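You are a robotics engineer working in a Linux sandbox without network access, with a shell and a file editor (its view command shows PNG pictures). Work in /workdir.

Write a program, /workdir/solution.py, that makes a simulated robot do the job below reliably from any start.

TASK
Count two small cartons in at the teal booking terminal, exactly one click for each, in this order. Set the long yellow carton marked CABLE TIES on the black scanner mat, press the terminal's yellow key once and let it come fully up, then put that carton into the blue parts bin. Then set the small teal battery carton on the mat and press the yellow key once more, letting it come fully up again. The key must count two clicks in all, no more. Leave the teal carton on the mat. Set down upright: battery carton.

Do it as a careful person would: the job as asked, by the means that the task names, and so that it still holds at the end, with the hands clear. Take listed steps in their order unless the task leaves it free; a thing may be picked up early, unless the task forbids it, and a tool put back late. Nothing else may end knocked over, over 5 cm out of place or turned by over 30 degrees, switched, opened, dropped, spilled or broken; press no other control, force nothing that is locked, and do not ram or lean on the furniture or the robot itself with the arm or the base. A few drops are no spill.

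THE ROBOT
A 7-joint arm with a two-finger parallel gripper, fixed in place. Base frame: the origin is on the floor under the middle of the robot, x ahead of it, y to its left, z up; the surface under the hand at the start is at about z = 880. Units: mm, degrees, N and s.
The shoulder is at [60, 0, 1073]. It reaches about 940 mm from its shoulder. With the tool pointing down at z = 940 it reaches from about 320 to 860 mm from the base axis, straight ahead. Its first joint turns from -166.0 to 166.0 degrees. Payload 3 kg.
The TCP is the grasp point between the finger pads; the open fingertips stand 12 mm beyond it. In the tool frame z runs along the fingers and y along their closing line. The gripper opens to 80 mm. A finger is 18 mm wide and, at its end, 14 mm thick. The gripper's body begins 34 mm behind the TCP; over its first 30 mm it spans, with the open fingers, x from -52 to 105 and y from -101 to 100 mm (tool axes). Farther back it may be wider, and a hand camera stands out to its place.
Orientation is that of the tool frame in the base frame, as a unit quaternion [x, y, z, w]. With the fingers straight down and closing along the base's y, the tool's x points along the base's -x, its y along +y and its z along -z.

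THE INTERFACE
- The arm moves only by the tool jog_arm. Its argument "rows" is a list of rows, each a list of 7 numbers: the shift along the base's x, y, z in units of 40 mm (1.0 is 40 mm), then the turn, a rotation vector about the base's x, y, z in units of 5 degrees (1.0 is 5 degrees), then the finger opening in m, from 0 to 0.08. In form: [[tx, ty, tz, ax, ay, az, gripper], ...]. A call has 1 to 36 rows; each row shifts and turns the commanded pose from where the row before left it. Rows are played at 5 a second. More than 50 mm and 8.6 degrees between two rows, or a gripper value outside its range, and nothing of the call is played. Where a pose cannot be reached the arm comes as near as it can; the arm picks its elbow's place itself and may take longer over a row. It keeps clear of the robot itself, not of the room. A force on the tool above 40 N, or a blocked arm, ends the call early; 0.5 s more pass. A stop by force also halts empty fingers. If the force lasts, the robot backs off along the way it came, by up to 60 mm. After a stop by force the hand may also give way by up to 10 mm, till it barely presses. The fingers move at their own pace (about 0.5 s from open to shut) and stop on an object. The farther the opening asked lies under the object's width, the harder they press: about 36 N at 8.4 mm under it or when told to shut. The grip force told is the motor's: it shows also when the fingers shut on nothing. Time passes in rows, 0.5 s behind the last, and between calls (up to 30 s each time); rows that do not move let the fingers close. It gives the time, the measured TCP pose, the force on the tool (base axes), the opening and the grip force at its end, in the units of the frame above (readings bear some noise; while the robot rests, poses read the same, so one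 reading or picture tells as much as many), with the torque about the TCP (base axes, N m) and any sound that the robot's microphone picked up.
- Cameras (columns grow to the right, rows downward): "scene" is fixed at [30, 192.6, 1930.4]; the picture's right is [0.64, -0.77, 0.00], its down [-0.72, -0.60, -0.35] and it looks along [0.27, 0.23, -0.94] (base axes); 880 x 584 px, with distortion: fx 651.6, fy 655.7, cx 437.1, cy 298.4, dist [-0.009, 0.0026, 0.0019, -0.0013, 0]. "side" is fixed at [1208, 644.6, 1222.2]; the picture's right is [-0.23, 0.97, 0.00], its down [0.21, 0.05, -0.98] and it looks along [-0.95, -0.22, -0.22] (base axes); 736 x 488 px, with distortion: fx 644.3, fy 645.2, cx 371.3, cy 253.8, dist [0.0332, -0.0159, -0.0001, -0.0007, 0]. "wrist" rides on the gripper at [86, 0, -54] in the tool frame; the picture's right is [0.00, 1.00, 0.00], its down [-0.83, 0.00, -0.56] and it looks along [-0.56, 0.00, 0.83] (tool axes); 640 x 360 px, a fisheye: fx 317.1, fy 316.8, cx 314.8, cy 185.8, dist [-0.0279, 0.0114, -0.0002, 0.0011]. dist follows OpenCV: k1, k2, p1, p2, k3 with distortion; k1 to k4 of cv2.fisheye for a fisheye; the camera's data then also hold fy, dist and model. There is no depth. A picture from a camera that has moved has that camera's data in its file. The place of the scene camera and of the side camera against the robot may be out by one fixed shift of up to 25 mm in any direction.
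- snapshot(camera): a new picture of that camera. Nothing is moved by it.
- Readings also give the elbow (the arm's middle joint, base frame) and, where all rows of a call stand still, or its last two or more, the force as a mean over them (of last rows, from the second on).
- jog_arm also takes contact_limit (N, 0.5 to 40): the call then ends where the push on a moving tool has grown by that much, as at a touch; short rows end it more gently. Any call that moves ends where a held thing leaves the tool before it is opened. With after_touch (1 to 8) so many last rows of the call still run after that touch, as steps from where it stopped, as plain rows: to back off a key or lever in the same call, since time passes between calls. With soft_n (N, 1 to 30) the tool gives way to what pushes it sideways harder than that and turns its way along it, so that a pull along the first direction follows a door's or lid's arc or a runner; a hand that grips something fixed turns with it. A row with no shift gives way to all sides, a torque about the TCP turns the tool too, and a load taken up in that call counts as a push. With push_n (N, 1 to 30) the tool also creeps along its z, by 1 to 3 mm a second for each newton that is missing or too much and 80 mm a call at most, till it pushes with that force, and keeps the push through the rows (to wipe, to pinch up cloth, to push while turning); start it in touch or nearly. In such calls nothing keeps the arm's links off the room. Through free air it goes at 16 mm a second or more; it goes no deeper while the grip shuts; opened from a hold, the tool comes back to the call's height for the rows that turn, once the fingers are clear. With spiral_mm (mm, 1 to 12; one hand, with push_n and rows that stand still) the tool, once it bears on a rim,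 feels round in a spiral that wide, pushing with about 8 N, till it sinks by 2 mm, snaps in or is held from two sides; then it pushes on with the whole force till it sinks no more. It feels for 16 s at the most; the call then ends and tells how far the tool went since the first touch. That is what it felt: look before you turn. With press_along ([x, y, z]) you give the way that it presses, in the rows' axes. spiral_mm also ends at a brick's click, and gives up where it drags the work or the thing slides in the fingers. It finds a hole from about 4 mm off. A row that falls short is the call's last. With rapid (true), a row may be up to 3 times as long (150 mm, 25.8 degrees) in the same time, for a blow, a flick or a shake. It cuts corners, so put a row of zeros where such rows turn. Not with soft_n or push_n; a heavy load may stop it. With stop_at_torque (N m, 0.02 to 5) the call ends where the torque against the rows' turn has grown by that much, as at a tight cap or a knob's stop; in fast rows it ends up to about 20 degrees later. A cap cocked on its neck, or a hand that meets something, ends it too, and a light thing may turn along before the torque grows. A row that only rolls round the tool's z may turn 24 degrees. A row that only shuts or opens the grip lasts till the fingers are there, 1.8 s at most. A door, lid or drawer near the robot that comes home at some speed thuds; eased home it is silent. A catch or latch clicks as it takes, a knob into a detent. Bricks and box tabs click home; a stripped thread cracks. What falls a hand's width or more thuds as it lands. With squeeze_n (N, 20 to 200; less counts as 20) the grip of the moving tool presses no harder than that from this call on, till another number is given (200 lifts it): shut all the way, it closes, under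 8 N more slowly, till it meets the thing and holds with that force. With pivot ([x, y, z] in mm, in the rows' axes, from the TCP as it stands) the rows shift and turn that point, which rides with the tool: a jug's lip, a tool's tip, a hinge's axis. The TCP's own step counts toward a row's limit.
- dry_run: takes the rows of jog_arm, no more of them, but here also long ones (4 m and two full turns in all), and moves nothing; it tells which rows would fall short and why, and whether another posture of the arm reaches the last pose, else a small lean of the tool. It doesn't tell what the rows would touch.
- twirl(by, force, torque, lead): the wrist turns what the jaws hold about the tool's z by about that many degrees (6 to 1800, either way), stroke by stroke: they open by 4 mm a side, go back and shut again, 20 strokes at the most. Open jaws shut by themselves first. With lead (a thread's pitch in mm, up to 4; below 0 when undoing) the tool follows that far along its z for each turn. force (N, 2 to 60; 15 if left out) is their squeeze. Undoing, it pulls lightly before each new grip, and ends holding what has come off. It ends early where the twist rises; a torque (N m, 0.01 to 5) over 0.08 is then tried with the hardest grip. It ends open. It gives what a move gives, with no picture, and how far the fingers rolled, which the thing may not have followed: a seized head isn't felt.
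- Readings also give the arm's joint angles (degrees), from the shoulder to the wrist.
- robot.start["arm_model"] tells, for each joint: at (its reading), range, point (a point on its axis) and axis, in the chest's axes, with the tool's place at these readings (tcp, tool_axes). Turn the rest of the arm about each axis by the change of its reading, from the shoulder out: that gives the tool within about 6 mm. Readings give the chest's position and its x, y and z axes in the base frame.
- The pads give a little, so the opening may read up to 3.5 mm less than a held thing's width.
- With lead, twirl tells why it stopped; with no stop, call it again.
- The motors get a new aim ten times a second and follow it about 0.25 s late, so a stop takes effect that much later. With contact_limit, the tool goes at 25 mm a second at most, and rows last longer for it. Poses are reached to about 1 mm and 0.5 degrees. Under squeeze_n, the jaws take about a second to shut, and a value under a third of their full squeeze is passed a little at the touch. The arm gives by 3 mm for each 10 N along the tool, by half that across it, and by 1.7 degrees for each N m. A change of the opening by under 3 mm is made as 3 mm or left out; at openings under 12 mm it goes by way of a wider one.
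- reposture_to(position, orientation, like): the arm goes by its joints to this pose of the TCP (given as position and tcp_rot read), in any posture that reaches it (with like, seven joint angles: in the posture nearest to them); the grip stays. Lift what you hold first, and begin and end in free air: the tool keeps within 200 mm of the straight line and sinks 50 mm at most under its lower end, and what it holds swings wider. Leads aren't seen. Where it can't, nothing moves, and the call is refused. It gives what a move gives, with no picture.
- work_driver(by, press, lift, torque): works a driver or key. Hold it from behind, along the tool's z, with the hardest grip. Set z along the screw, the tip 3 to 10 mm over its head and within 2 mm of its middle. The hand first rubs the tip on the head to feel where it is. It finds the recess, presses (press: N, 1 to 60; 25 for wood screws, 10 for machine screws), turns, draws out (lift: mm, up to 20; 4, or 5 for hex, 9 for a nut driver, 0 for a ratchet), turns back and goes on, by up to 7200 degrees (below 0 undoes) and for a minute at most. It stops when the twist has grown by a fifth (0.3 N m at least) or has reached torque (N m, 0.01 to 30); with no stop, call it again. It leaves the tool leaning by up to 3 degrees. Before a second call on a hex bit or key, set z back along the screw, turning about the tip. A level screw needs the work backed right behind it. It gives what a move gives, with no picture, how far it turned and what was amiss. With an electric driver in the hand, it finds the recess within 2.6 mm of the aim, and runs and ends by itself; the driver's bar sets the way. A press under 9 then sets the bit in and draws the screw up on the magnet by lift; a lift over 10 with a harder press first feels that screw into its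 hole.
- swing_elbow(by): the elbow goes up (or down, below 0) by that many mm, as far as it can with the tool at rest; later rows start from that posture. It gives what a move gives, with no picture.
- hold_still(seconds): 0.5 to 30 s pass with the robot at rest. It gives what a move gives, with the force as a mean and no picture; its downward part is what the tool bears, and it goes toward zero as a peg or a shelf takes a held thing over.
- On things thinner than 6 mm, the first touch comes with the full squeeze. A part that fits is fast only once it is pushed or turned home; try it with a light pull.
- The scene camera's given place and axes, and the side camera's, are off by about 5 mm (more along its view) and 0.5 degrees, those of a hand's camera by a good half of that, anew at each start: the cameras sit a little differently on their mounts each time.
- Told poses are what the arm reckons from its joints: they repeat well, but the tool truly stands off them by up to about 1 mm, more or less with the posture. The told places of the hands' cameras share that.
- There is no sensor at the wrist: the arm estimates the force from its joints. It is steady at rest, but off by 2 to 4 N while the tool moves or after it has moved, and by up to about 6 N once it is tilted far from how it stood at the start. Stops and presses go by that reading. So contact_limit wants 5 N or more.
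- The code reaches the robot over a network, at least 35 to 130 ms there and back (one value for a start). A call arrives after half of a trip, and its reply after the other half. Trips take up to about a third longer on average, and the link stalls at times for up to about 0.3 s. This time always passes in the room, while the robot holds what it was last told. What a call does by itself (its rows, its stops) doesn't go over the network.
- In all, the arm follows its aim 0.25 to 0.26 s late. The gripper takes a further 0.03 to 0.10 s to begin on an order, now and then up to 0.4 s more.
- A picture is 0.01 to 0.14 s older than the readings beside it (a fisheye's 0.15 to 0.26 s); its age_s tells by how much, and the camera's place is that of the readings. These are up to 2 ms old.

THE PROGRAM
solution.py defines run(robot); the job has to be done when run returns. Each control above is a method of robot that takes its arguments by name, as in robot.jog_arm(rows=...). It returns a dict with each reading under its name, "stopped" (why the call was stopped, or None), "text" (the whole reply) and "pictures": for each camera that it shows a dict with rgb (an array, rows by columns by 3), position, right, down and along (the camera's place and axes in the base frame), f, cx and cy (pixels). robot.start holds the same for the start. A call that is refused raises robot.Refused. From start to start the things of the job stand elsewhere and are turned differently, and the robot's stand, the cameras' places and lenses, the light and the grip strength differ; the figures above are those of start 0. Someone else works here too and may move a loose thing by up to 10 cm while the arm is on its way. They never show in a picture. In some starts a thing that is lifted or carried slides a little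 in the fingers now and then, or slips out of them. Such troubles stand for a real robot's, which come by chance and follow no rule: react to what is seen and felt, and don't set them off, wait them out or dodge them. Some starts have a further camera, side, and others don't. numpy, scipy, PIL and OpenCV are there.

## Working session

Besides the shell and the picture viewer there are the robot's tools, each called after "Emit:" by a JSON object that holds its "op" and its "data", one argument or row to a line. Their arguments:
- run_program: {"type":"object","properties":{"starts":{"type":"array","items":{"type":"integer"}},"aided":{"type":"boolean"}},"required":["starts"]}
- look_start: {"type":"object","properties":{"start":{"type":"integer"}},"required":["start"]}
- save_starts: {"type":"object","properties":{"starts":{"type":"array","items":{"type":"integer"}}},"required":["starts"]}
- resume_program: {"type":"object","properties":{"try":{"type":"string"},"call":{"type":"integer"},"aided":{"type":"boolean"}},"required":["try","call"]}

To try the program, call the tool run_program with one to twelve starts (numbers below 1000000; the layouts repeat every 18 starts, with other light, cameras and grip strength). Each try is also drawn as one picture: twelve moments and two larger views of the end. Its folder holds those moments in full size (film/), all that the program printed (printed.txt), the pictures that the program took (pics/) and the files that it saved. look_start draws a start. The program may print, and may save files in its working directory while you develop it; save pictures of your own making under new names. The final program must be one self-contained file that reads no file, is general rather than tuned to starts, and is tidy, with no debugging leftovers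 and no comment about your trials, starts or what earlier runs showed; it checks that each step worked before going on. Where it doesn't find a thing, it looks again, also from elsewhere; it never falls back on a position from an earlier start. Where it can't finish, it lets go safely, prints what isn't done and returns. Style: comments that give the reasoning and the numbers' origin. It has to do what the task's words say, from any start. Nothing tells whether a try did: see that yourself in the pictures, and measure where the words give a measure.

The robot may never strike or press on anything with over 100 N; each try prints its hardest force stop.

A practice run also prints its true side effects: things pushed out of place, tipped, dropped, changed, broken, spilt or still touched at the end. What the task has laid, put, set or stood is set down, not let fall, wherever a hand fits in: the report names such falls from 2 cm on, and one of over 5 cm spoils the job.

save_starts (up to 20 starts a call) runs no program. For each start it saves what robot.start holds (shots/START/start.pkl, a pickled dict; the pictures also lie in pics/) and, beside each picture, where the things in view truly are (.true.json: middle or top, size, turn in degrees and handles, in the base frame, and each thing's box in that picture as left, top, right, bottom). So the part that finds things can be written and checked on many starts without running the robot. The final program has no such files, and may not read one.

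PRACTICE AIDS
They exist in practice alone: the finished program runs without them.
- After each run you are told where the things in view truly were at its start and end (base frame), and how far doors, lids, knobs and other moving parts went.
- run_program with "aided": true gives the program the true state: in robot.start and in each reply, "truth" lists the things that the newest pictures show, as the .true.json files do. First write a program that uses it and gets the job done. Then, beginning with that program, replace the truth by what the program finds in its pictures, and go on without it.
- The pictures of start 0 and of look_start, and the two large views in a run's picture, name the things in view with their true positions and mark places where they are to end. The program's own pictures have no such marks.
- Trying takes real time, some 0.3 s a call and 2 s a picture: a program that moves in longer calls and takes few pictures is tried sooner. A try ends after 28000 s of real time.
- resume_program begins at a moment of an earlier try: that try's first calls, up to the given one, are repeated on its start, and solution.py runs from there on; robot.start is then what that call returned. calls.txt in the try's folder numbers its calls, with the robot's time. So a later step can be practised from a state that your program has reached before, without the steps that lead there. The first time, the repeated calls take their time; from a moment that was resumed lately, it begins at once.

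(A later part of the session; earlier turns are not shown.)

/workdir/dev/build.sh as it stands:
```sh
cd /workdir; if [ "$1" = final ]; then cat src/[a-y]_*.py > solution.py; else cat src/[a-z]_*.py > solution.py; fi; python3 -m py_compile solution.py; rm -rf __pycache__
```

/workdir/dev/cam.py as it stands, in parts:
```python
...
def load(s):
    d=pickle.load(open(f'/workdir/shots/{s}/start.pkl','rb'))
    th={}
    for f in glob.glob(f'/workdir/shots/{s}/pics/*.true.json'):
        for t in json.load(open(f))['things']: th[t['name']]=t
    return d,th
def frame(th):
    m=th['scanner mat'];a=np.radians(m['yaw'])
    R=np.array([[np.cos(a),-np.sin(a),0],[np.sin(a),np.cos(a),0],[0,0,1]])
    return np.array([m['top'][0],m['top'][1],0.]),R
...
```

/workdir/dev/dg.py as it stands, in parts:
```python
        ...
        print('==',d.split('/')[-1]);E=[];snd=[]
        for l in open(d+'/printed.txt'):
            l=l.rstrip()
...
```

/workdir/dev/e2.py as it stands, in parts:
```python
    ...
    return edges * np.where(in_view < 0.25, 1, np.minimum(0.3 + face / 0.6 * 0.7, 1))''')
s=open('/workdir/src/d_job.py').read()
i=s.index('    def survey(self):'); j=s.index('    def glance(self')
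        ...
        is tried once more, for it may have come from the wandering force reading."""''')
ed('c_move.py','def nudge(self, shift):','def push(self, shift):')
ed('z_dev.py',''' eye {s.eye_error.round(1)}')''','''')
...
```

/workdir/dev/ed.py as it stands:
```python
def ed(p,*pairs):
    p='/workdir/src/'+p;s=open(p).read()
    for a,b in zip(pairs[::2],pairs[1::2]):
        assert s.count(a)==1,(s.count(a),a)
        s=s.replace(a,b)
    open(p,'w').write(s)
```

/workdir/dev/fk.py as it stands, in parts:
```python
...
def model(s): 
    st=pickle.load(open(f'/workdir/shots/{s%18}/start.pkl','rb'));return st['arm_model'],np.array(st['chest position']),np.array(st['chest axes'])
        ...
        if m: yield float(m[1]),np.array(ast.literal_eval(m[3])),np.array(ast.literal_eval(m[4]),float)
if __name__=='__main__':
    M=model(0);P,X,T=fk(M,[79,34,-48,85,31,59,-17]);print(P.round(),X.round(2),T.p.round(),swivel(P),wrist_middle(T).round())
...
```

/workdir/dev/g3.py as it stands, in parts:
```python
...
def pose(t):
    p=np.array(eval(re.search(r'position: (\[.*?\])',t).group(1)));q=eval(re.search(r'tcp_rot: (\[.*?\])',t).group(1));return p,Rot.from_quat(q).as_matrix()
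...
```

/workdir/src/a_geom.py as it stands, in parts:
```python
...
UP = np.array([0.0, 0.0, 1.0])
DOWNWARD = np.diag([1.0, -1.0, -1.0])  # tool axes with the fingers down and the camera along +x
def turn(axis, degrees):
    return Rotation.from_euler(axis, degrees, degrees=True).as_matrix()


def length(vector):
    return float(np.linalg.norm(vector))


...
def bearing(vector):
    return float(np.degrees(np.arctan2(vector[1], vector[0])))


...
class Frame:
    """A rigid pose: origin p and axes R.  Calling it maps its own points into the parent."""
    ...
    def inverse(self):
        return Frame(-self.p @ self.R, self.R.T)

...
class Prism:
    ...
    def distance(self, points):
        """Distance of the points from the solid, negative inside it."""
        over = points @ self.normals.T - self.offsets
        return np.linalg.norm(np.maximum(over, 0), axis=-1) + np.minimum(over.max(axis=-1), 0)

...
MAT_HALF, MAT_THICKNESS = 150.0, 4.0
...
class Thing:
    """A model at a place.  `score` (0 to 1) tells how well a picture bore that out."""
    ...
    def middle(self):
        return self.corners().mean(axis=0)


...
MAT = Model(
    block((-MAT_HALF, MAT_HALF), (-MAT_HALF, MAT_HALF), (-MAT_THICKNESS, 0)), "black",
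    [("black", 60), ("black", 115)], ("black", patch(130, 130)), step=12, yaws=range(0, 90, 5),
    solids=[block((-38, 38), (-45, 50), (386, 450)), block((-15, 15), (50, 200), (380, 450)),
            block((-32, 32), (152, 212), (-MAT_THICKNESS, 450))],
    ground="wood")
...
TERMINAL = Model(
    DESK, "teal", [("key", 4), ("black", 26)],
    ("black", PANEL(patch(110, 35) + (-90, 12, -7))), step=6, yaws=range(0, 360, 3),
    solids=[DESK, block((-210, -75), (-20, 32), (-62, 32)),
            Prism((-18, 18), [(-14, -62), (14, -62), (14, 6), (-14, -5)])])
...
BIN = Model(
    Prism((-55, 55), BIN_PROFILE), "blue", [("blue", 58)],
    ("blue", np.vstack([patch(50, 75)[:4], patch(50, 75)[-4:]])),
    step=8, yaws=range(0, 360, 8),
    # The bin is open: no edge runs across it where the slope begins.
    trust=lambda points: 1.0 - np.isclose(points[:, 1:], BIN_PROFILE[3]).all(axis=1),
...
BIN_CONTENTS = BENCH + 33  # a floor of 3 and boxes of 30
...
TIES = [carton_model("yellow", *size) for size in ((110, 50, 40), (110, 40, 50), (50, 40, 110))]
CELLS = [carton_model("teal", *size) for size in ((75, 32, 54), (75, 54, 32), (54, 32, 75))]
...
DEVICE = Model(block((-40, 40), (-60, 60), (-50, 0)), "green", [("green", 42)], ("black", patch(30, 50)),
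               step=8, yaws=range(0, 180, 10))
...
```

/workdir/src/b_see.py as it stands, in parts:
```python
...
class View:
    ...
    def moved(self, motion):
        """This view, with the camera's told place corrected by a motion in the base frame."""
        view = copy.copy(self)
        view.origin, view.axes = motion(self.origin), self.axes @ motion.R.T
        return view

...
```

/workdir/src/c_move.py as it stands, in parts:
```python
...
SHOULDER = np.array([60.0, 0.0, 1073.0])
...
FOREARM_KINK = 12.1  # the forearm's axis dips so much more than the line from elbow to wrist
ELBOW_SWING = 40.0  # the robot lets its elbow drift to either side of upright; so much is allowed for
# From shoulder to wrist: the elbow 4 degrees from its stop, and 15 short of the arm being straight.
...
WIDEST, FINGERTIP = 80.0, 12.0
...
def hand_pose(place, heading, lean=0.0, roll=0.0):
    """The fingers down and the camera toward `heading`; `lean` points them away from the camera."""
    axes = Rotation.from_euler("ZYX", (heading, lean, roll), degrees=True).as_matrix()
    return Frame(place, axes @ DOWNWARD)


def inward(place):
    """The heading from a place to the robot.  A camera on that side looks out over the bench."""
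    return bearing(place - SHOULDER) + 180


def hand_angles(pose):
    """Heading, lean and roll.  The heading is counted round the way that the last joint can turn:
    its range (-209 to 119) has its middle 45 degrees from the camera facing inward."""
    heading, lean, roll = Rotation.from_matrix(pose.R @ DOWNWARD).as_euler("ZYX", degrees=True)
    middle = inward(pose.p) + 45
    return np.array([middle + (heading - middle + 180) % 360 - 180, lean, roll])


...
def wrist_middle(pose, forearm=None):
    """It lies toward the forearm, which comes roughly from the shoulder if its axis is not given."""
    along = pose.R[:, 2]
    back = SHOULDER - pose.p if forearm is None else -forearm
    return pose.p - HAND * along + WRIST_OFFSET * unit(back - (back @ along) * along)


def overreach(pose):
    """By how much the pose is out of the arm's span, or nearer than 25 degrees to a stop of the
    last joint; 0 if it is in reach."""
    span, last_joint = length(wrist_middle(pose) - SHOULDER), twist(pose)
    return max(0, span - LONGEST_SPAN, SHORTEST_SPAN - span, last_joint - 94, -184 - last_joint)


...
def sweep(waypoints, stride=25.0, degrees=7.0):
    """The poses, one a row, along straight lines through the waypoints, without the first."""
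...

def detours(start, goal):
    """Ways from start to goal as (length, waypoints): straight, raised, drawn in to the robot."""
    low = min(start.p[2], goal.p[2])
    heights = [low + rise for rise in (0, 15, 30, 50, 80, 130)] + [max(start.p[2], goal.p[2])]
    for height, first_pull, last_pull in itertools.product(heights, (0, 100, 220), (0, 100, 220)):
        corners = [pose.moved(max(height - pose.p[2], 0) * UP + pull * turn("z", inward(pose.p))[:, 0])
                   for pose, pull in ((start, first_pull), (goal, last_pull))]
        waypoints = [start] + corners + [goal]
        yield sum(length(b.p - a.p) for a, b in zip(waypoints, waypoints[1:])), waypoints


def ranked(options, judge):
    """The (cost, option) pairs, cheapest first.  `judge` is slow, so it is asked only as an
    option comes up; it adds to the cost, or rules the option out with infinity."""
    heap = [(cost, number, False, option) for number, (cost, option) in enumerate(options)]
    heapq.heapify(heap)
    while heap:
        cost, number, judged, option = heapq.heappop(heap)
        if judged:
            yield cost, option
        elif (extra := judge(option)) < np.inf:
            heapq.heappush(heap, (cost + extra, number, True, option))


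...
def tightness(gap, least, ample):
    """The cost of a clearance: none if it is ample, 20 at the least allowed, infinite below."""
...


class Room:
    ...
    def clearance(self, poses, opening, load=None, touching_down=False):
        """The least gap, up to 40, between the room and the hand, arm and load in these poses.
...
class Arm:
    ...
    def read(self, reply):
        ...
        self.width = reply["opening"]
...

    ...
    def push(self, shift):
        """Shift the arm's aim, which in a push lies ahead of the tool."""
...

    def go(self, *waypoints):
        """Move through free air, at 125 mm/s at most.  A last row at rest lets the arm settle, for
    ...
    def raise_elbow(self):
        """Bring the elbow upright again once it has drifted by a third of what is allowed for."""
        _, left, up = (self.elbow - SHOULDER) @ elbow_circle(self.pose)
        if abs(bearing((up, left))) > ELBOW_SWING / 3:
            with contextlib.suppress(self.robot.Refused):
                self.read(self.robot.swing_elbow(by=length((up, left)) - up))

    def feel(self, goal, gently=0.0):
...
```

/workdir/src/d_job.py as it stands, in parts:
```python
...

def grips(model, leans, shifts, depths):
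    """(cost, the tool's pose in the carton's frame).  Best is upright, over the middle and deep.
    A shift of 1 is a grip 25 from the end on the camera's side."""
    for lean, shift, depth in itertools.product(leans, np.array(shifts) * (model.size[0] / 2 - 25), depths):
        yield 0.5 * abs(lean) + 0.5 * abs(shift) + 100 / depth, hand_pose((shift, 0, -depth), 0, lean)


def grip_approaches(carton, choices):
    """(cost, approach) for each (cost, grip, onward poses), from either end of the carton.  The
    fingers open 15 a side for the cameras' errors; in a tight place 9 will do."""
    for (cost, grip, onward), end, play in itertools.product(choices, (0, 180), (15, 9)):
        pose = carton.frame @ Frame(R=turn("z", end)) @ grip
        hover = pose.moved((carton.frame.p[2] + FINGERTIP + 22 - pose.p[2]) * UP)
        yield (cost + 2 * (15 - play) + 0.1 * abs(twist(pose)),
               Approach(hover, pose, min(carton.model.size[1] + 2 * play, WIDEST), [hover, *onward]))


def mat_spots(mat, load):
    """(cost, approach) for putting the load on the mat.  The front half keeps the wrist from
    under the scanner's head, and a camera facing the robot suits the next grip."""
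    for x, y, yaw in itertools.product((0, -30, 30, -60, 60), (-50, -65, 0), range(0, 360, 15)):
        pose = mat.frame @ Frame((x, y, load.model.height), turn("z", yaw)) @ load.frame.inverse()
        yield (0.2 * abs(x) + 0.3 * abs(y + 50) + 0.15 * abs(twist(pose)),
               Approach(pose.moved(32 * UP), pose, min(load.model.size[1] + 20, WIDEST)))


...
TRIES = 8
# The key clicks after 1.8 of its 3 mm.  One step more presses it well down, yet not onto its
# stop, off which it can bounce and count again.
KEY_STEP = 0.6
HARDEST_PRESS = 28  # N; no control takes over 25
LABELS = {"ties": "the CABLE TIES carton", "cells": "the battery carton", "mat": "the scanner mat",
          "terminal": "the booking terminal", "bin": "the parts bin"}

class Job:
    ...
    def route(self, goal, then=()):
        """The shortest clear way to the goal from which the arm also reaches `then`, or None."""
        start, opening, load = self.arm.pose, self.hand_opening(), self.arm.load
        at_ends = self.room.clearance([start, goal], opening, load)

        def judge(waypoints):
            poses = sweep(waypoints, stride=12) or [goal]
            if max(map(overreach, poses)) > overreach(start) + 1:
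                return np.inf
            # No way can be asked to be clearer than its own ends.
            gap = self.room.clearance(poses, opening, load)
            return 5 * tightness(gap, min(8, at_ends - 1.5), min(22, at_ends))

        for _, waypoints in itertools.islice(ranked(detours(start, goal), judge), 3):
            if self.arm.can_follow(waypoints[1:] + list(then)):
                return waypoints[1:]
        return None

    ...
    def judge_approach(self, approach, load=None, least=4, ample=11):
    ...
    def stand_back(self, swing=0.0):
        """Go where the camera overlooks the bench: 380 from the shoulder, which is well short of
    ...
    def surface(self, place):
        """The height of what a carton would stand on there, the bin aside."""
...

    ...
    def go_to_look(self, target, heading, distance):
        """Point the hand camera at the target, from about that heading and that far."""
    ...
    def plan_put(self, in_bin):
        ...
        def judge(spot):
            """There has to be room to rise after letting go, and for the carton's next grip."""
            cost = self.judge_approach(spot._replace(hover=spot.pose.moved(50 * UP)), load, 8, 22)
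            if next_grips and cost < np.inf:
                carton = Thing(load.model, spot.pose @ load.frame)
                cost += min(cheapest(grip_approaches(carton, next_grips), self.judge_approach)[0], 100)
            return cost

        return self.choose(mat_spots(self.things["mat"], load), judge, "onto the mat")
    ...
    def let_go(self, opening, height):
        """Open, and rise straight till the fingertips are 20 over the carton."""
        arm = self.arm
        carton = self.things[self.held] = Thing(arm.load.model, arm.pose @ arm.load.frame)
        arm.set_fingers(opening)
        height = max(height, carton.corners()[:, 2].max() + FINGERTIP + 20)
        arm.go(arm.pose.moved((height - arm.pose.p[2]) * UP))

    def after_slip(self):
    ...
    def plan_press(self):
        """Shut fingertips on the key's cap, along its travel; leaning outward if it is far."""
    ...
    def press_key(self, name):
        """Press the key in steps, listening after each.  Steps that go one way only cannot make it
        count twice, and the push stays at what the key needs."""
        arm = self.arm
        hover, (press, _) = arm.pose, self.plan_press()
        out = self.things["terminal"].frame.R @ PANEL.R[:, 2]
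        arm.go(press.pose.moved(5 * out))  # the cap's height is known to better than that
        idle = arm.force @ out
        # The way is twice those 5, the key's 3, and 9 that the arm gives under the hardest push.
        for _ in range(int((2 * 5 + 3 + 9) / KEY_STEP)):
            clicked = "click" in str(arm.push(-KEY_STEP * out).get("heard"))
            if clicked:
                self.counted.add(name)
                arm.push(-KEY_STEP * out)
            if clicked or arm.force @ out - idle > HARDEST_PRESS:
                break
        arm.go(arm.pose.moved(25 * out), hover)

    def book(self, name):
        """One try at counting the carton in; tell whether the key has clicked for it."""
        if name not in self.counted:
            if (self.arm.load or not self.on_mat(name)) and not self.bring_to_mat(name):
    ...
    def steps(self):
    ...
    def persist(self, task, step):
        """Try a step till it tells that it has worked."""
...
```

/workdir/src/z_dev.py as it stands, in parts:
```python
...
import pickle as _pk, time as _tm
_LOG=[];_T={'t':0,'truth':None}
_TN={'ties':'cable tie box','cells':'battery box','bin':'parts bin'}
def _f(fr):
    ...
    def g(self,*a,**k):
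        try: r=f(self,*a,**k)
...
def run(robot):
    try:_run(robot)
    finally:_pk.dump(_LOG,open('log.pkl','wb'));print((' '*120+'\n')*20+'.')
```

```bash
cd /workdir/dev && python3 - <<'E'
from ed import ed
s=open('/workdir/src/c_move.py').read()
a=s.index('def detours(');b=s.index('def ranked(')
ed('c_move.py',s[a:b],'''def detours(start, goal):
    """Ways from start to goal as (length, waypoints): straight, raised, drawn in to the robot."""
    def corners(pose, height):
        raised = pose.moved(max(height - pose.p[2], 0) * UP)
        return [raised] + [raised.moved(pull * turn("z", inward(pose.p) + aside)[:, 0])
                           for pull in (100, 220) for aside in (0, 45, -45)]

    low = min(start.p[2], goal.p[2])
    for height in [low + rise for rise in (0, 15, 30, 50, 80, 130)] + [max(start.p[2], goal.p[2])]:
        for first, last in itertools.product(corners(start, height), corners(goal, height)):
            waypoints = [start, first, last, goal]
            yield sum(length(b.p - a.p) for a, b in zip(waypoints, waypoints[1:])), waypoints


''','ELBOW_SWING = 40.0','ELBOW_SWING = 30.0',
'''        if abs(bearing((up, left))) > ELBOW_SWING / 3:
            with contextlib.suppress(self.robot.Refused):
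                self.read(self.robot.swing_elbow(by=length((up, left)) - up))
''','''        if abs(bearing((up, left))) > ELBOW_SWING / 3:
            with contextlib.suppress(self.robot.Refused):
                self.read(self.robot.swing_elbow(by=100))  # it stops where the elbow is highest
''')
s=open('/workdir/src/d_job.py').read()
a=s.index('        at_ends = self.room.clearance');b=s.index('        for _, waypoints in itertools.islice(ranked(detours')
ed('d_job.py',s[a:b],'''        at_ends = self.room.clearance([start, goal], opening, load)  # no way is clearer than its ends

        @functools.lru_cache(maxsize=None)
        def judge_leg(begin, end):
            poses = sweep([begin, end], stride=12) or [end]
            if max(map(overreach, poses)) > overreach(start) + 1:
                return np.inf
            gap = self.room.clearance(poses, opening, load)
            return 5 * tightness(gap, min(8, at_ends - 1.5), min(22, at_ends))

        def judge(waypoints):
            cost = max(judge_leg(*waypoints[:2]), judge_leg(*waypoints[2:]))  # many ways share these
            return cost if cost == np.inf else max(cost, judge_leg(*waypoints[1:3]))

''',
'''        for _ in range(int((2 * 5 + 3 + 9) / KEY_STEP)):
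            clicked = "click" in str(arm.push(-KEY_STEP * out).get("heard"))
            if clicked:
                self.counted.add(name)
                arm.push(-KEY_STEP * out)
            if clicked or arm.force @ out - idle > HARDEST_PRESS:
                break
''','''        for _ in range(int((2 * 5 + 3 + 9) / KEY_STEP)):
            if "click" in str(arm.push(-KEY_STEP * out).get("heard")):
                self.counted.add(name)
            if name in self.counted or arm.force @ out - idle > HARDEST_PRESS:
                break
        # Friction in the joints swallows some steps, so the follow-through goes by the measured way.
        clicked_at = arm.pose.p
        for _ in range(5 * (name in self.counted)):
            arm.push(-KEY_STEP / 2 * out)
            if (clicked_at - arm.pose.p) @ out > FOLLOW_THROUGH:
                break
''',
'''# The key clicks after 1.8 of its 3 mm.  One step more presses it well down, yet not onto its
# stop, off which it can bounce and count again.
KEY_STEP = 0.6
''','''# The key clicks after 1.8 of its 3 mm.  A step and the follow-through press it well down, yet
# not onto its stop, off which it can bounce and count again.
KEY_STEP, FOLLOW_THROUGH = 0.6, 0.3
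''')
s=open('/workdir/src/z_dev.py').read()
s=s.replace("_LOG=[];","""import builtins as _bi
_F=[]
def print(*a):
    s=' '.join(map(str,a));_F.append(s)
    if not s.lstrip()[:1].isdigit(): _bi.print(s)
_LOG=[];""")
s=s[:s.index("    finally:")]+"    finally:_pk.dump(_LOG,open('log.pkl','wb'));open('dev.txt','w').write('\\n'.join(_F)+'\\n')\n"
open('/workdir/src/z_dev.py','w').write(s)
for f in('dg.py','fk.py'):
    s=open(f).read().replace("open(d+'/printed.txt')","open((glob.glob(d+'/dev.txt') or [d+'/printed.txt'])[0])");open(f,'w').write(s)
E
cat > fake.py <<'E'
"""fake.py a b : planning test with a kinematic fake world"""
from fk import *
import json,time
Z=lambda p,y:Frame(p,turn('z',y))
def truth(s):
    T={}
    for f in glob.glob(f'/workdir/shots/{s%18}/pics/*.true.json'):
        for t in json.load(open(f))['things']:T[t['name']]=t
    m=T['scanner mat'];mat=Z(m['top'],m['yaw'])
    W=dict(mat=Thing(MAT,mat),terminal=Thing(TERMINAL,mat@Frame((-230,79,58))),bin=Thing(BIN,mat@Frame((280,-38,76))),device=Thing(DEVICE,mat@Frame((-420,-200,46))))
    for n,k,M in(('ties','cable tie box',TIES),('cells','battery box',CELLS)):W[n]=Thing(M[0],Z(np.append(T[k]['centre'][:2],880+M[0].height),T[k]['yaw']))
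    return W
class FR:
    class Refused(Exception):pass
    def __init__(s,st):s.start=st
def one(seed,wild):
    rng=np.random.default_rng(seed);W=truth(seed);st=pickle.load(open(f'/workdir/shots/{seed%18}/start.pkl','rb'))
    J=Job(FR(st));A=J.arm;msgs=[];log=[]
    def noisy(n,e=1.):
        t=W[n];return Thing(t.model,Frame(t.frame.p+np.append(rng.normal(0,e,2),0),t.frame.R@turn('z',rng.normal(0,.4*e))),.9)
    def shove(n):
        t=W[n]
        for _ in range(50):
            a=rng.uniform(0,6.28);p=t.frame.p+rng.uniform(40,100)*np.array([np.cos(a),np.sin(a),0]);c=Thing(t.model,Z(p,bearing(t.frame.R[:,0])+rng.uniform(-30,30)))
            if n!='bin':c.frame.p[2]=J.surface(p)+t.model.height if 'mat' in J.things else p[2]
            if W['mat'].frame.inverse()(p)[1]>-330 and all(so.distance(o.frame.inverse()(c.frame(c.model.shape.wire))).min()>15 for k,o in W.items() if k!=n for so in o.model.solids):W[n]=c;return
    if wild:
        for n in('ties','cells'):
            if rng.random()<.7:shove(n)
        if rng.random()<.3*(wild>1):shove('bin')
    def jog(poses,**k):A.pose=poses[-1];A.width=A.opening if A.opening else A.width;return {'stopped':None}
    A.jog=jog;A.can_follow=lambda w:True;A.raise_elbow=lambda:None
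    def feel(goal,gently=0):
        if A.load:
            inb=length((goal.p-W['bin'].frame.p)[:2])<80;low=(goal@A.load.frame)(A.load.model.shape.corners)[:,2].min()
            goal=goal.moved(max((BIN_CONTENTS if inb else 884)-low,0)*UP)
        A.pose=goal;return False
    A.feel=feel
    def setf(o):
        if A.load and o:
            f=A.pose@A.load.frame;inb=length((f.p-W['bin'].frame.p)[:2])<80
            W[J.held]=Thing(A.load.model,Z(np.append(f.p[:2],(BIN_CONTENTS if inb else 884)+A.load.model.height),bearing(f.R[:,0])))
            if wild and not inb and rng.random()<.4:shove(J.held)
        A.load=None;A.opening=A.width=o
        if o==0:
            for n in('ties','cells'):
                if length(W[n].frame.p-A.pose.p)<45:A.width=W[n].model.size[1]-.5
    A.set_fingers=setf
    J.hand_view=J.scene_view=lambda **k:None;J.past_hand=lambda v:v
    J.find=lambda v,n,*a:noisy(n)
    def survey():
        J.station=bearing((W['mat'].frame.p+W['terminal'].middle())/2-SHOULDER);J.stand_back();J.things.update({n:noisy(n) for n in('mat','terminal')})
        for sw in(55,-55):J.go_to_look(W['mat'].frame((0,-50,0)),inward(W['mat'].frame.p)+sw,330)
        J.things.update({n:noisy(n) for n in W});return True
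    J.survey=survey
    J.confirm=lambda n,v:noisy(n)
    def take(n):
        J.things.pop(n);J.held=n;g=A.pose.inverse()@W[n].frame;g.p[1]=0;A.load=Thing(W[n].model,g)
    J.take_over=take
    def check_load(v):
        if wild and rng.random()<.3:
            A.load.frame=Frame((rng.normal(0,2),0,rng.uniform(0,5)),turn('y',rng.normal(0,4)))@A.load.frame;return True
    J.check_load=check_load
    J.check_bin=lambda v:J.things.update(bin=noisy('bin',1.2))
    J.measure_key=lambda v:None
    def press(n):
        h=A.pose;J.plan_press();J.counted.add(n)
    J.press_key=press
    def inbin():
        J.things.pop('ties',None);b=J.things['bin'].frame;J.go_to_look(b.p,bearing(np.sign(b.inverse()(SHOULDER)[1])*b.R[:,1]),240);J.things['ties']=noisy('ties');return length((W['ties'].frame.p-b.p)[:2])<80
    J.in_bin=inbin
    J.glance=lambda *n:[J.things.update({k:noisy(k)}) for k in n if k in J.things and length(W[k].frame.p-J.things[k].frame.p)>18]
    ch=J.choose
    def choose(o,j,p):
        t=time.time()
        try:r=ch(o,j,p)
        finally:log.append((round(time.time()-t,1),p))
        if V:print(p,r[0].pose.p.round(),hand_angles(r[0].pose).round(),round(length(wrist_middle(r[0].pose)-SHOULDER)),log[-1][0])
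        return r
    J.choose=choose
    globals()['print2']=msgs.append;t=time.time();ok=True
    import io
    buf=io.StringIO()
    with contextlib.redirect_stdout(sys.stdout if V else buf):
        try:
            for task,step in J.steps():J.persist(task,step)
        except GiveUp as e:ok=False;print('GIVEUP',task)
    print(seed,seed%18,'OK' if ok else 'FAIL',f'{time.time()-t:.0f}s',max(log),buf.getvalue().replace('\n',' ').replace('Hindered: no clear way','NCW')[:200],flush=True)
V=False
if __name__=='__main__':
    a,b,w=map(int,sys.argv[1:4]);V=b==a+1
    for s in range(a,b):one(s,w)
E
export OMP_NUM_THREADS=1; (python3 fake.py 0 9 0 > /tmp/f1 2>&1 &) ; python3 fake.py 9 18 0; sleep 20; cat /tmp/f1
```

```text
9 9 OK 9s (0.7, 'to look from') 
10 10 OK 6s (0.7, 'onto the mat') 
11 11 OK 5s (0.8, 'onto the mat') 
12 12 OK 9s (0.7, 'to look from') 
13 13 OK 7s (0.7, 'onto the mat') 
14 14 OK 7s (0.9, 'to look from') 
15 15 FAIL 11s (0.9, 'onto the mat') NCW onto the mat. NCW onto the mat. NCW onto the mat. NCW onto the mat. NCW onto the mat. NCW onto the mat. NCW onto the mat. NCW onto the mat. GIVEUP set the battery carton on the mat 
16 16 OK 8s (0.7, 'onto the mat') 
17 17 OK 4s (0.6, 'onto the mat') 
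0 0 OK 8s (0.6, 'to look from') 
1 1 OK 4s (1.0, 'into the bin') 
2 2 OK 8s (0.7, 'to look from') 
3 3 OK 9s (0.8, 'to look from') 
4 4 OK 5s (1.0, 'into the bin') 
5 5 OK 5s (0.7, 'to look from') 
6 6 OK 4s (0.8, 'onto the mat') 
7 7 OK 5s (1.0, 'into the bin') 
8 8 OK 5s (0.8, 'into the bin') 
```

```bash
cd /workdir/dev && python3 fake.py 15 16 0 | head -40; python3 - <<'E'
from fake import *
for s in range(18):
    W=truth(s);m=W['mat'].frame;print(s,m.p.round(),round(bearing(m.R[:,0])),'r',round(length((m.p-SHOULDER)[:2])),'bin r',round(length((W['bin'].frame.p-SHOULDER)[:2])),'inward in mat',round((inward(m.p)-bearing(m.R[:,0]))%360),[m.inverse()(W[n].frame.p)[:2].round().tolist() for n in('ties','cells')])
E
```

```text
to look from [ 450. -382. 1079.] [206.  12.   0.] 488 0.0
to look from [ 564. -178. 1079.] [96. 12.  0.] 475 0.0
to look from [ 449.  -98. 1015.] [221.   0.   0.] 347 0.0
to grip the CABLE TIES carton [460. -89. 904.] [222.   0.   0.] 324 0.0
onto the mat [ 576. -318.  908.] [149.   0.   0.] 520 0.1
to look from [ 532. -291. 1005.] [148.  24.   0.] 399 0.0
to the key [705. -89. 953.] [180.  20.   0.] 499 0.0
to the key [705. -89. 953.] [180.  20.   0.] 499 0.0
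to look from [ 519. -569. 1092.] [156.  12.   0.] 640 0.7
to look from [ 532. -293. 1005.] [150.  24.   0.] 400 0.1
to grip the CABLE TIES carton [ 578. -318.  919.] [150.   5.   0.] 504 0.0
into the bin [ 590. -600.  948.] [179.   5.   0.] 705 1.0
into the bin [ 590. -600.  948.] [179.   5.   0.] 704 0.1
to look from [ 512. -599. 1092.] [180.  12.   0.] 672 0.0
to look from [ 330. -165. 1029.] [238.   0.   0.] 281 0.0
to grip the battery carton [ 340. -154.  924.] [238.   0.   0.] 239 0.0
Hindered: no clear way onto the mat.
Hindered: no clear way onto the mat.
Hindered: no clear way onto the mat.
Hindered: no clear way onto the mat.
Hindered: no clear way onto the mat.
Hindered: no clear way onto the mat.
Hindered: no clear way onto the mat.
Hindered: no clear way onto the mat.
GIVEUP set the battery carton on the mat
15 15 FAIL 11s (1.0, 'into the bin') 
0 [420. 578. 884.] 0 r 681 bin r 837 inward in mat 238 [[-285.0, -126.0], [-48.0, -300.0]]
1 [320. 578. 884.] 0 r 634 bin r 764 inward in mat 246 [[-231.0, -149.0], [123.0, -220.0]]
2 [420. 578. 884.] 0 r 681 bin r 837 inward in mat 238 [[-285.0, -43.0], [112.0, -284.0]]
3 [741. 147. 884.] -45 r 697 bin r 856 inward in mat 237 [[-220.0, -238.0], [-40.0, -248.0]]
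4 [320. 628. 884.] 0 r 680 bin r 800 inward in mat 248 [[-190.0, -219.0], [39.0, -280.0]]
5 [270. 678. 884.] 0 r 710 bin r 806 inward in mat 253 [[-55.0, -240.0], [-213.0, -138.0]]
6 [420. 678. 884.] 0 r 768 bin r 905 inward in mat 242 [[-230.0, -261.0], [-78.0, -192.0]]
7 [670. 218. 884.] -45 r 648 bin r 781 inward in mat 245 [[-220.0, -238.0], [-40.0, -247.0]]
8 [370. 578. 884.] 0 r 656 bin r 800 inward in mat 242 [[-262.0, -141.0], [40.0, -269.0]]
9 [741. 147. 884.] -45 r 697 bin r 856 inward in mat 237 [[-253.0, -185.0], [70.0, -192.0]]
10 [370. 628. 884.] 0 r 700 bin r 834 inward in mat 244 [[-297.0, -162.0], [-156.0, -299.0]]
11 [423. 607. 884.] -45 r 707 bin r 657 inward in mat 284 [[-263.0, -30.0], [-99.0, -260.0]]
12 [420. 578. 884.] 0 r 681 bin r 837 inward in mat 238 [[-298.0, -104.0], [-151.0, -268.0]]
13 [ 678. -320.  884.] -90 r 696 bin r 835 inward in mat 243 [[-204.0, -91.0], [-20.0, -276.0]]
14 [320. 678. 884.] 0 r 726 bin r 837 inward in mat 249 [[-201.0, -174.0], [-9.0, -278.0]]
15 [ 628. -320.  884.] -90 r 652 bin r 801 inward in mat 241 [[-232.0, -169.0], [-167.0, -289.0]]
16 [370. 678. 884.] 0 r 746 bin r 870 inward in mat 245 [[-206.0, -22.0], [90.0, -174.0]]
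17 [420. 678. 884.] 0 r 768 bin r 905 inward in mat 242 [[-269.0, -40.0], [-200.0, -147.0]]
```

```bash
cd /workdir/dev && cat > t8.py <<'E'
from fake import *
W=truth(15);J=Job(FR(pickle.load(open('/workdir/shots/15/start.pkl','rb'))));A=J.arm;A.can_follow=lambda w:True
J.things.update({k:W[k] for k in('mat','terminal','bin','device')})
A.pose=hand_pose((340,-154,956),238);A.width=32;A.load=Thing(CELLS[0],Frame((0,0,-10),DOWNWARD));J.held='cells'
for dz in(-16,-10,-5):
  A.load.frame.p[2]=dz
  print(dz,[(round(c),s.pose.p.round().tolist(),round(hand_angles(s.pose)[0])) for c,s in itertools.islice(ranked(mat_spots(J.things['mat'],A.load),lambda s:J.judge_approach(s._replace(hover=s.pose.moved(50*UP)),A.load,8,22)),4)])
E
python3 t8.py
```

```text
-16 [(33, [563.0, -260.0, 922.0], 150), (34, [563.0, -380.0, 922.0], 150), (34, [563.0, -380.0, 922.0], 135), (35, [563.0, -260.0, 922.0], 165)]
-10 []
-5 []
```

```bash
cd /workdir/dev && python3 - <<'E'
from ed import ed
ed('d_job.py','''    """(cost, approach) for putting the load on the mat.  The front half keeps the wrist from
    under the scanner's head, and a camera facing the robot suits the next grip."""
    for x, y, yaw in itertools.product((0, -30, 30, -60, 60), (-50, -65, 0), range(0, 360, 15)):
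''','''    """(cost, approach) for putting the load on the mat, 25 or more from its edges.  The front half
    keeps the wrist from under the scanner's head, and a camera facing the robot suits the next grip."""
    farthest = MAT_HALF - 25 - length(load.model.size[:2]) / 2
    for x, y, yaw in itertools.product((0, -30, 30, -60, 60), (-50, -62, -farthest, 0), range(0, 360, 15)):
''','0.3 * abs(y + 50)','0.5 * abs(y + 50)',
'''            cost = self.judge_approach(spot._replace(hover=spot.pose.moved(50 * UP)), load, 8, 22)
            if next_grips and cost < np.inf:
                carton = Thing(load.model, spot.pose @ load.frame)
''','''            carton = Thing(load.model, spot.pose @ load.frame)
            cost = self.judge_approach(spot._replace(hover=clear_above(spot.hover, carton)), load)
            if next_grips and cost < np.inf:
''',
'''        hover = pose.moved((carton.frame.p[2] + FINGERTIP + 22 - pose.p[2]) * UP)
''','''        hover = clear_above(pose, carton)
''',
'''def grips(model, leans''','''def clear_above(pose, carton):
    """The pose, raised if need be till the fingertips are 20 over the carton."""
    return pose.moved(max(carton.corners()[:, 2].max() + FINGERTIP + 20 - pose.p[2], 0) * UP)


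def grips(model, leans''',
'''        """Open, and rise straight till the fingertips are 20 over the carton."""
''','''        """Open, and rise straight to the height or on till the fingers are clear of the carton."""
''',
'''        height = max(height, carton.corners()[:, 2].max() + FINGERTIP + 20)
        arm.go(arm.pose.moved((height - arm.pose.p[2]) * UP))
''','''        arm.go(clear_above(arm.pose.moved((height - arm.pose.p[2]) * UP), carton))
''')
E
export OMP_NUM_THREADS=1; (python3 fake.py 0 36 1 > /tmp/f1 2>&1 &) ; python3 fake.py 36 72 2 > /tmp/f2 2>&1; sleep 20; cat /tmp/f1 /tmp/f2 | awk 'NF>9 && /NCW|FAIL|Hind|Still|Error/'; grep -c OK /tmp/f1 /tmp/f2
```

```text
5 5 OK 6s (1.4, 'into the bin') Still to do: set the battery carton on the mat. 
6 6 OK 5s (0.5, 'into the bin') Still to do: set the CABLE TIES carton on the mat. 
9 9 OK 14s (0.6, 'into the bin') Still to do: set the CABLE TIES carton on the mat. 
13 13 OK 9s (0.5, 'to look from') Still to do: set the battery carton on the mat. 
15 15 OK 5s (0.9, 'into the bin') Still to do: set the battery carton on the mat. 
17 17 OK 4s (0.2, 'onto the mat') Still to do: set the CABLE TIES carton on the mat. 
19 1 OK 6s (0.7, 'into the bin') Still to do: set the CABLE TIES carton on the mat. Still to do: set the CABLE TIES carton on the mat. 
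23 5 OK 5s (0.8, 'to look from') Still to do: set the battery carton on the mat. 
24 6 OK 7s (0.2, 'onto the mat') Still to do: set the CABLE TIES carton on the mat. Still to do: set the CABLE TIES carton on the mat. 
26 8 OK 6s (0.9, 'into the bin') Still to do: set the CABLE TIES carton on the mat. 
28 10 OK 9s (0.6, 'into the bin') Still to do: set the CABLE TIES carton on the mat. 
29 11 OK 4s (0.6, 'to look from') Still to do: set the CABLE TIES carton on the mat. 
37 1 OK 5s (0.9, 'into the bin') Still to do: set the CABLE TIES carton on the mat. 
38 2 OK 5s (1.0, 'into the bin') Still to do: set the battery carton on the mat. 
39 3 OK 19s (0.9, 'into the bin') Still to do: set the CABLE TIES carton on the mat. 
40 4 OK 6s (0.9, 'into the bin') Still to do: set the battery carton on the mat. 
43 7 OK 4s (0.9, 'into the bin') Still to do: set the battery carton on the mat. 
45 9 OK 11s (0.7, 'to look from') Still to do: set the CABLE TIES carton on the mat. 
48 12 OK 15s (1.0, 'into the bin') NCW into the bin. 
49 13 OK 10s (0.4, 'to look from') Still to do: set the CABLE TIES carton on the mat. Still to do: set the battery carton on the mat. 
53 17 OK 6s (0.2, 'onto the mat') NCW into the bin. 
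57 3 OK 9s (0.8, 'into the bin') Still to do: set the CABLE TIES carton on the mat. 
66 12 OK 8s (0.6, 'to look from') Still to do: set the battery carton on the mat. 
70 16 OK 14s (0.4, 'into the bin') Still to do: set the CABLE TIES carton on the mat. Still to do: set the CABLE TIES carton on the mat. Still to do: set the battery carton on the mat. 
/tmp/f1:36
/tmp/f2:36
```

```bash
cd /workdir/dev && sh build.sh
```

```text
(no output)
```

Emit:
{"op": "run_program", "data": {
  "starts": [8,120,121,122,123,109,115,119],
  "aided": true
}}

```text
start 8: the program ran to its end; ended at 143 s after 114 calls; force stops 0; side effects: none; picture: runs/019_start8/film.png
truly, at the start (base frame, mm): cable tie box middle [108.0, 437.0, 900.0], turned -17.0 degrees; scanner mat top [370.0, 578.0, 884.0], turned 0.0 degrees; booking terminal scan key middle [140.0, 660.0, 938.0], slid to -0.0 (shut 0.0, open 3.0); parts bin middle [650.0, 540.0, 920.0], turned 180.0 degrees; battery box middle [410.0, 309.0, 907.0], turned 70.0 degrees; marker pen middle [580.0, 338.0, 889.0], turned 70.0 degrees
truly, at the end (base frame, mm): cable tie box middle [650.0, 538.0, 933.0], turned -90.0 degrees; scanner mat top [370.0, 578.0, 884.0], turned 0.0 degrees; booking terminal scan key middle [140.0, 660.0, 938.0], slid to -0.0 (shut 0.0, open 3.0); parts bin middle [650.0, 540.0, 920.0], turned 180.0 degrees; battery box middle [366.0, 514.0, 911.0], turned 75.0 degrees; tagged direct box middle [-50.0, 378.0, 905.0], turned 0.0 degrees; booking terminal mode dial middle [40.0, 662.0, 947.0], turned to 0.0 degrees (shut 0.0, open 100.0); booking terminal power switch middle [-50.0, 667.0, 955.0], turned to 50.0 degrees (shut 0.0, open 50.0)
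truly, parts that move: booking terminal scan key slides from 0 (shut) to 3 (open) mm: -0 at the start, -0 to 2 on the way, -0 at the end; booking terminal mode dial turns from 0 (shut) to 100 (open) degrees: 0 at the start, 0 to 0 on the way, 0 at the end; booking terminal power switch turns from 0 (shut) to 50 (open) degrees: 50 at the start, 50 to 50 on the way, 50 at the end
Hindered: the carton met something on its way down.
Hindered: no clear way onto the mat.
Hindered: no clear way onto the mat.
Hindered: no clear way onto the mat.
Hindered: no clear way onto the mat.
Hindered: no clear way onto the mat.
Hindered: no clear way onto the mat.
Hindered: no clear way onto the mat.
Given up: 8 tries have failed.  Not done: set the battery carton on the mat; count the battery carton in; take the hand clear.

start 120: the program ran to its end; ended at 164 s after 132 calls; force stops 0; side effects: none; picture: runs/019_start120/film.png
truly, at the start (base frame, mm): cable tie box middle [122.0, 474.0, 900.0], turned -50.0 degrees; scanner mat top [420.0, 578.0, 884.0], turned 0.0 degrees; booking terminal scan key middle [190.0, 660.0, 938.0], slid to -0.0 (shut 0.0, open 3.0); parts bin middle [700.0, 540.0, 920.0], turned 180.0 degrees; battery box middle [269.0, 310.0, 907.0], turned -71.0 degrees; tagged direct box middle [0.0, 378.0, 905.0], turned 0.0 degrees
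truly, at the end (base frame, mm): cable tie box middle [700.0, 539.0, 933.0], turned -90.0 degrees; scanner mat top [420.0, 578.0, 884.0], turned 0.0 degrees; booking terminal scan key middle [190.0, 660.0, 938.0], slid to -0.0 (shut 0.0, open 3.0); parts bin middle [700.0, 540.0, 920.0], turned 180.0 degrees; battery box middle [419.0, 528.0, 911.0], turned -120.0 degrees; tagged direct box middle [0.0, 378.0, 905.0], turned 0.0 degrees; booking terminal mode dial middle [90.0, 662.0, 947.0], turned to 0.0 degrees (shut 0.0, open 100.0); booking terminal power switch middle [0.0, 667.0, 955.0], turned to 50.0 degrees (shut 0.0, open 50.0)
truly, parts that move: booking terminal scan key slides from 0 (shut) to 3 (open) mm: -0 at the start, -0 to 2.3 on the way, -0 at the end; booking terminal mode dial turns from 0 (shut) to 100 (open) degrees: 0 at the start, 0 to 0 on the way, 0 at the end; booking terminal power switch turns from 0 (shut) to 50 (open) degrees: 50 at the start, 50 to 50 on the way, 50 at the end
Both cartons are counted in.

start 121: the program ran to its end; ended at 201 s after 165 calls; force stops 0; side effects: none; picture: runs/019_start121/film.png
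truly, at the start (base frame, mm): cable tie box middle [587.0, -116.0, 900.0], turned 35.0 degrees; scanner mat top [678.0, -320.0, 884.0], turned -90.0 degrees; booking terminal scan key middle [760.0, -90.0, 938.0], slid to -0.0 (shut 0.0, open 3.0); parts bin middle [640.0, -600.0, 920.0], turned 90.0 degrees; battery box middle [402.0, -300.0, 907.0], turned 129.0 degrees; marker pen middle [438.0, -530.0, 889.0], turned -20.0 degrees
truly, at the end (base frame, mm): cable tie box middle [631.0, -597.0, 933.0], turned -2.0 degrees; scanner mat top [678.0, -320.0, 884.0], turned -90.0 degrees; booking terminal scan key middle [760.0, -90.0, 938.0], slid to -0.0 (shut 0.0, open 3.0); parts bin middle [640.0, -600.0, 920.0], turned 90.0 degrees; battery box middle [629.0, -320.0, 911.0], turned 150.0 degrees; tagged direct box middle [478.0, 100.0, 905.0], turned -90.0 degrees; booking terminal mode dial middle [762.0, 10.0, 947.0], turned to 0.0 degrees (shut 0.0, open 100.0)
truly, parts that move: booking terminal scan key slides from 0 (shut) to 3 (open) mm: -0 at the start, -0 to 2.5 on the way, -0 at the end; booking terminal mode dial turns from 0 (shut) to 100 (open) degrees: 0 at the start, 0 to 0 on the way, 0 at the end; booking terminal power switch turns from 0 (shut) to 50 (open) degrees: 50 at the start, 50 to 50 on the way, 50 at the end
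The fingers have lost the CABLE TIES carton.
The fingers have lost the CABLE TIES carton.
Both cartons are counted in.

start 122: the program ran to its end; ended at 153 s after 131 calls; force stops 0; side effects: none; picture: runs/019_start122/film.png
truly, at the start (base frame, mm): cable tie box middle [119.0, 504.0, 900.0], turned -76.0 degrees; scanner mat top [320.0, 678.0, 884.0], turned 0.0 degrees; booking terminal scan key middle [90.0, 760.0, 938.0], slid to -0.0 (shut 0.0, open 3.0); parts bin middle [600.0, 640.0, 920.0], turned 180.0 degrees; battery box middle [311.0, 400.0, 907.0], turned 157.0 degrees; tagged direct box middle [-100.0, 478.0, 905.0], turned 0.0 degrees
truly, at the end (base frame, mm): cable tie box middle [601.0, 619.0, 933.0], turned -88.0 degrees; scanner mat top [320.0, 678.0, 884.0], turned 0.0 degrees; booking terminal scan key middle [90.0, 760.0, 938.0], slid to -0.0 (shut 0.0, open 3.0); parts bin middle [600.0, 640.0, 920.0], turned 180.0 degrees; battery box middle [319.0, 627.0, 911.0], turned 60.0 degrees; tagged direct box middle [-100.0, 478.0, 905.0], turned 0.0 degrees
truly, parts that move: booking terminal scan key slides from 0 (shut) to 3 (open) mm: -0 at the start, -0 to 3 on the way, -0 at the end; booking terminal mode dial turns from 0 (shut) to 100 (open) degrees: 0 at the start, 0 to 0 on the way, 0 at the end; booking terminal power switch turns from 0 (shut) to 50 (open) degrees: 50 at the start, 50 to 50 on the way, 50 at the end
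Both cartons are counted in.

start 123: the program ran to its end; ended at 214 s after 195 calls; force stops 0; side effects: none; picture: runs/019_start123/film.png
truly, at the start (base frame, mm): cable tie box middle [459.0, -88.0, 900.0], turned -138.0 degrees; scanner mat top [628.0, -320.0, 884.0], turned -90.0 degrees; booking terminal scan key middle [710.0, -90.0, 938.0], slid to -0.0 (shut 0.0, open 3.0); parts bin middle [590.0, -600.0, 920.0], turned 90.0 degrees; battery box middle [339.0, -153.0, 907.0], turned 58.0 degrees; marker pen middle [388.0, -530.0, 889.0], turned -20.0 degrees
truly, at the end (base frame, mm): cable tie box middle [578.0, -600.0, 933.0], turned 180.0 degrees; scanner mat top [628.0, -320.0, 884.0], turned -90.0 degrees; booking terminal scan key middle [710.0, -90.0, 938.0], slid to -0.0 (shut 0.0, open 3.0); parts bin middle [590.0, -600.0, 920.0], turned 90.0 degrees; battery box middle [580.0, -321.0, 911.0], turned -30.0 degrees; tagged direct box middle [428.0, 100.0, 905.0], turned -90.0 degrees; booking terminal mode dial middle [712.0, 10.0, 947.0], turned to 0.0 degrees (shut 0.0, open 100.0); booking terminal power switch middle [717.0, 100.0, 955.0], turned to 50.0 degrees (shut 0.0, open 50.0)
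truly, parts that move: booking terminal scan key slides from 0 (shut) to 3 (open) mm: -0 at the start, -0 to 3 on the way, -0 at the end; booking terminal mode dial turns from 0 (shut) to 100 (open) degrees: 0 at the start, 0 to 0 on the way, 0 at the end; booking terminal power switch turns from 0 (shut) to 50 (open) degrees: 50 at the start, 50 to 50 on the way, 50 at the end
Hindered: the CABLE TIES carton is not where it was.
The fingers have lost the CABLE TIES carton.
The fingers have lost the battery carton.
The fingers have lost the battery carton.
Both cartons are counted in.

start 109: the program ran to its end; ended at 135 s after 116 calls; force stops 0; side effects: none; picture: runs/019_start109/film.png
truly, at the start (base frame, mm): cable tie box middle [89.0, 429.0, 900.0], turned -84.0 degrees; scanner mat top [320.0, 578.0, 884.0], turned 0.0 degrees; booking terminal scan key middle [90.0, 660.0, 938.0], slid to -0.0 (shut 0.0, open 3.0); parts bin middle [600.0, 540.0, 920.0], turned 180.0 degrees; battery box middle [443.0, 358.0, 907.0], turned -69.0 degrees; marker pen middle [530.0, 338.0, 889.0], turned 70.0 degrees; box of fuses middle [600.0, 510.0, 898.0], turned 175.0 degrees
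truly, at the end (base frame, mm): cable tie box middle [598.0, 536.0, 933.0], turned -90.0 degrees; scanner mat top [320.0, 578.0, 884.0], turned 0.0 degrees; booking terminal scan key middle [90.0, 660.0, 938.0], slid to -0.0 (shut 0.0, open 3.0); parts bin middle [600.0, 540.0, 920.0], turned -180.0 degrees; battery box middle [313.0, 504.0, 911.0], turned -105.0 degrees; tagged direct box middle [-100.0, 378.0, 905.0], turned 0.0 degrees; booking terminal mode dial middle [-10.0, 662.0, 947.0], turned to 0.0 degrees (shut 0.0, open 100.0); booking terminal power switch middle [-100.0, 667.0, 955.0], turned to 50.0 degrees (shut 0.0, open 50.0)
truly, parts that move: booking terminal scan key slides from 0 (shut) to 3 (open) mm: -0 at the start, -0 to 2.5 on the way, -0 at the end; booking terminal mode dial turns from 0 (shut) to 100 (open) degrees: 0 at the start, 0 to 0 on the way, 0 at the end; booking terminal power switch turns from 0 (shut) to 50 (open) degrees: 50 at the start, 50 to 50 on the way, 50 at the end
Hindered: the carton met something on its way down.
Hindered: no clear way onto the mat.
Hindered: no clear way onto the mat.
Hindered: no clear way onto the mat.
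Hindered: no clear way onto the mat.
Hindered: no clear way onto the mat.
Hindered: no clear way onto the mat.
Hindered: no clear way onto the mat.
Given up: 8 tries have failed.  Not done: set the battery carton on the mat; count the battery carton in; take the hand clear.

start 115: the program ran to its end; ended at 179 s after 153 calls; force stops 0; side effects: none; picture: runs/019_start115/film.png
truly, at the start (base frame, mm): cable tie box middle [346.0, 205.0, 900.0], turned 135.0 degrees; scanner mat top [670.0, 218.0, 884.0], turned -45.0 degrees; booking terminal scan key middle [566.0, 438.0, 938.0], slid to -0.0 (shut 0.0, open 3.0); parts bin middle [842.0, -7.0, 920.0], turned 135.0 degrees; battery box middle [467.0, 71.0, 907.0], turned 135.0 degrees; booking terminal mode dial middle [496.0, 510.0, 947.0], turned to 0.0 degrees (shut 0.0, open 100.0)
truly, at the end (base frame, mm): cable tie box middle [838.0, -8.0, 933.0], turned 45.0 degrees; scanner mat top [670.0, 218.0, 884.0], turned -45.0 degrees; booking terminal scan key middle [566.0, 438.0, 938.0], slid to -0.0 (shut 0.0, open 3.0); parts bin middle [842.0, -7.0, 920.0], turned 135.0 degrees; battery box middle [635.0, 183.0, 911.0], turned -165.0 degrees; tagged direct box middle [232.0, 373.0, 905.0], turned -45.0 degrees
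truly, parts that move: booking terminal scan key slides from 0 (shut) to 3 (open) mm: -0 at the start, -0 to 3 on the way, -0 at the end; booking terminal mode dial turns from 0 (shut) to 100 (open) degrees: 0 at the start, 0 to 0 on the way, 0 at the end; booking terminal power switch turns from 0 (shut) to 50 (open) degrees: 50 at the start, 50 to 50 on the way, 50 at the end
The fingers have lost the CABLE TIES carton.
Both cartons are counted in.

start 119: the program ran to its end; ended at 176 s after 145 calls; force stops 0; side effects: none; picture: runs/019_start119/film.png
truly, at the start (base frame, mm): cable tie box middle [216.0, 772.0, 900.0], turned -2.0 degrees; scanner mat top [423.0, 607.0, 884.0], turned -45.0 degrees; booking terminal scan key middle [318.0, 827.0, 938.0], slid to -0.0 (shut 0.0, open 3.0); parts bin middle [594.0, 382.0, 920.0], turned 135.0 degrees; battery box middle [169.0, 493.0, 907.0], turned -42.0 degrees; marker pen middle [402.0, 288.0, 889.0], turned 25.0 degrees; job card middle [578.0, 225.0, 880.0], turned -45.0 degrees; box of fuses middle [573.0, 361.0, 898.0], turned 130.0 degrees
truly, at the end (base frame, mm): cable tie box middle [592.0, 381.0, 933.0], turned -136.0 degrees; scanner mat top [423.0, 607.0, 884.0], turned -45.0 degrees; booking terminal scan key middle [318.0, 827.0, 938.0], slid to -0.0 (shut 0.0, open 3.0); parts bin middle [594.0, 382.0, 920.0], turned 135.0 degrees; battery box middle [386.0, 571.0, 911.0], turned -120.0 degrees; marker pen middle [402.0, 288.0, 889.0], turned 25.0 degrees
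truly, parts that move: booking terminal scan key slides from 0 (shut) to 3 (open) mm: -0 at the start, -0 to 2.8 on the way, -0 at the end; booking terminal mode dial turns from 0 (shut) to 100 (open) degrees: 0 at the start, 0 to 0 on the way, 0 at the end; booking terminal power switch turns from 0 (shut) to 50 (open) degrees: 50 at the start, 50 to 50 on the way, 50 at the end
The fingers have lost the battery carton.
Both cartons are counted in.
```

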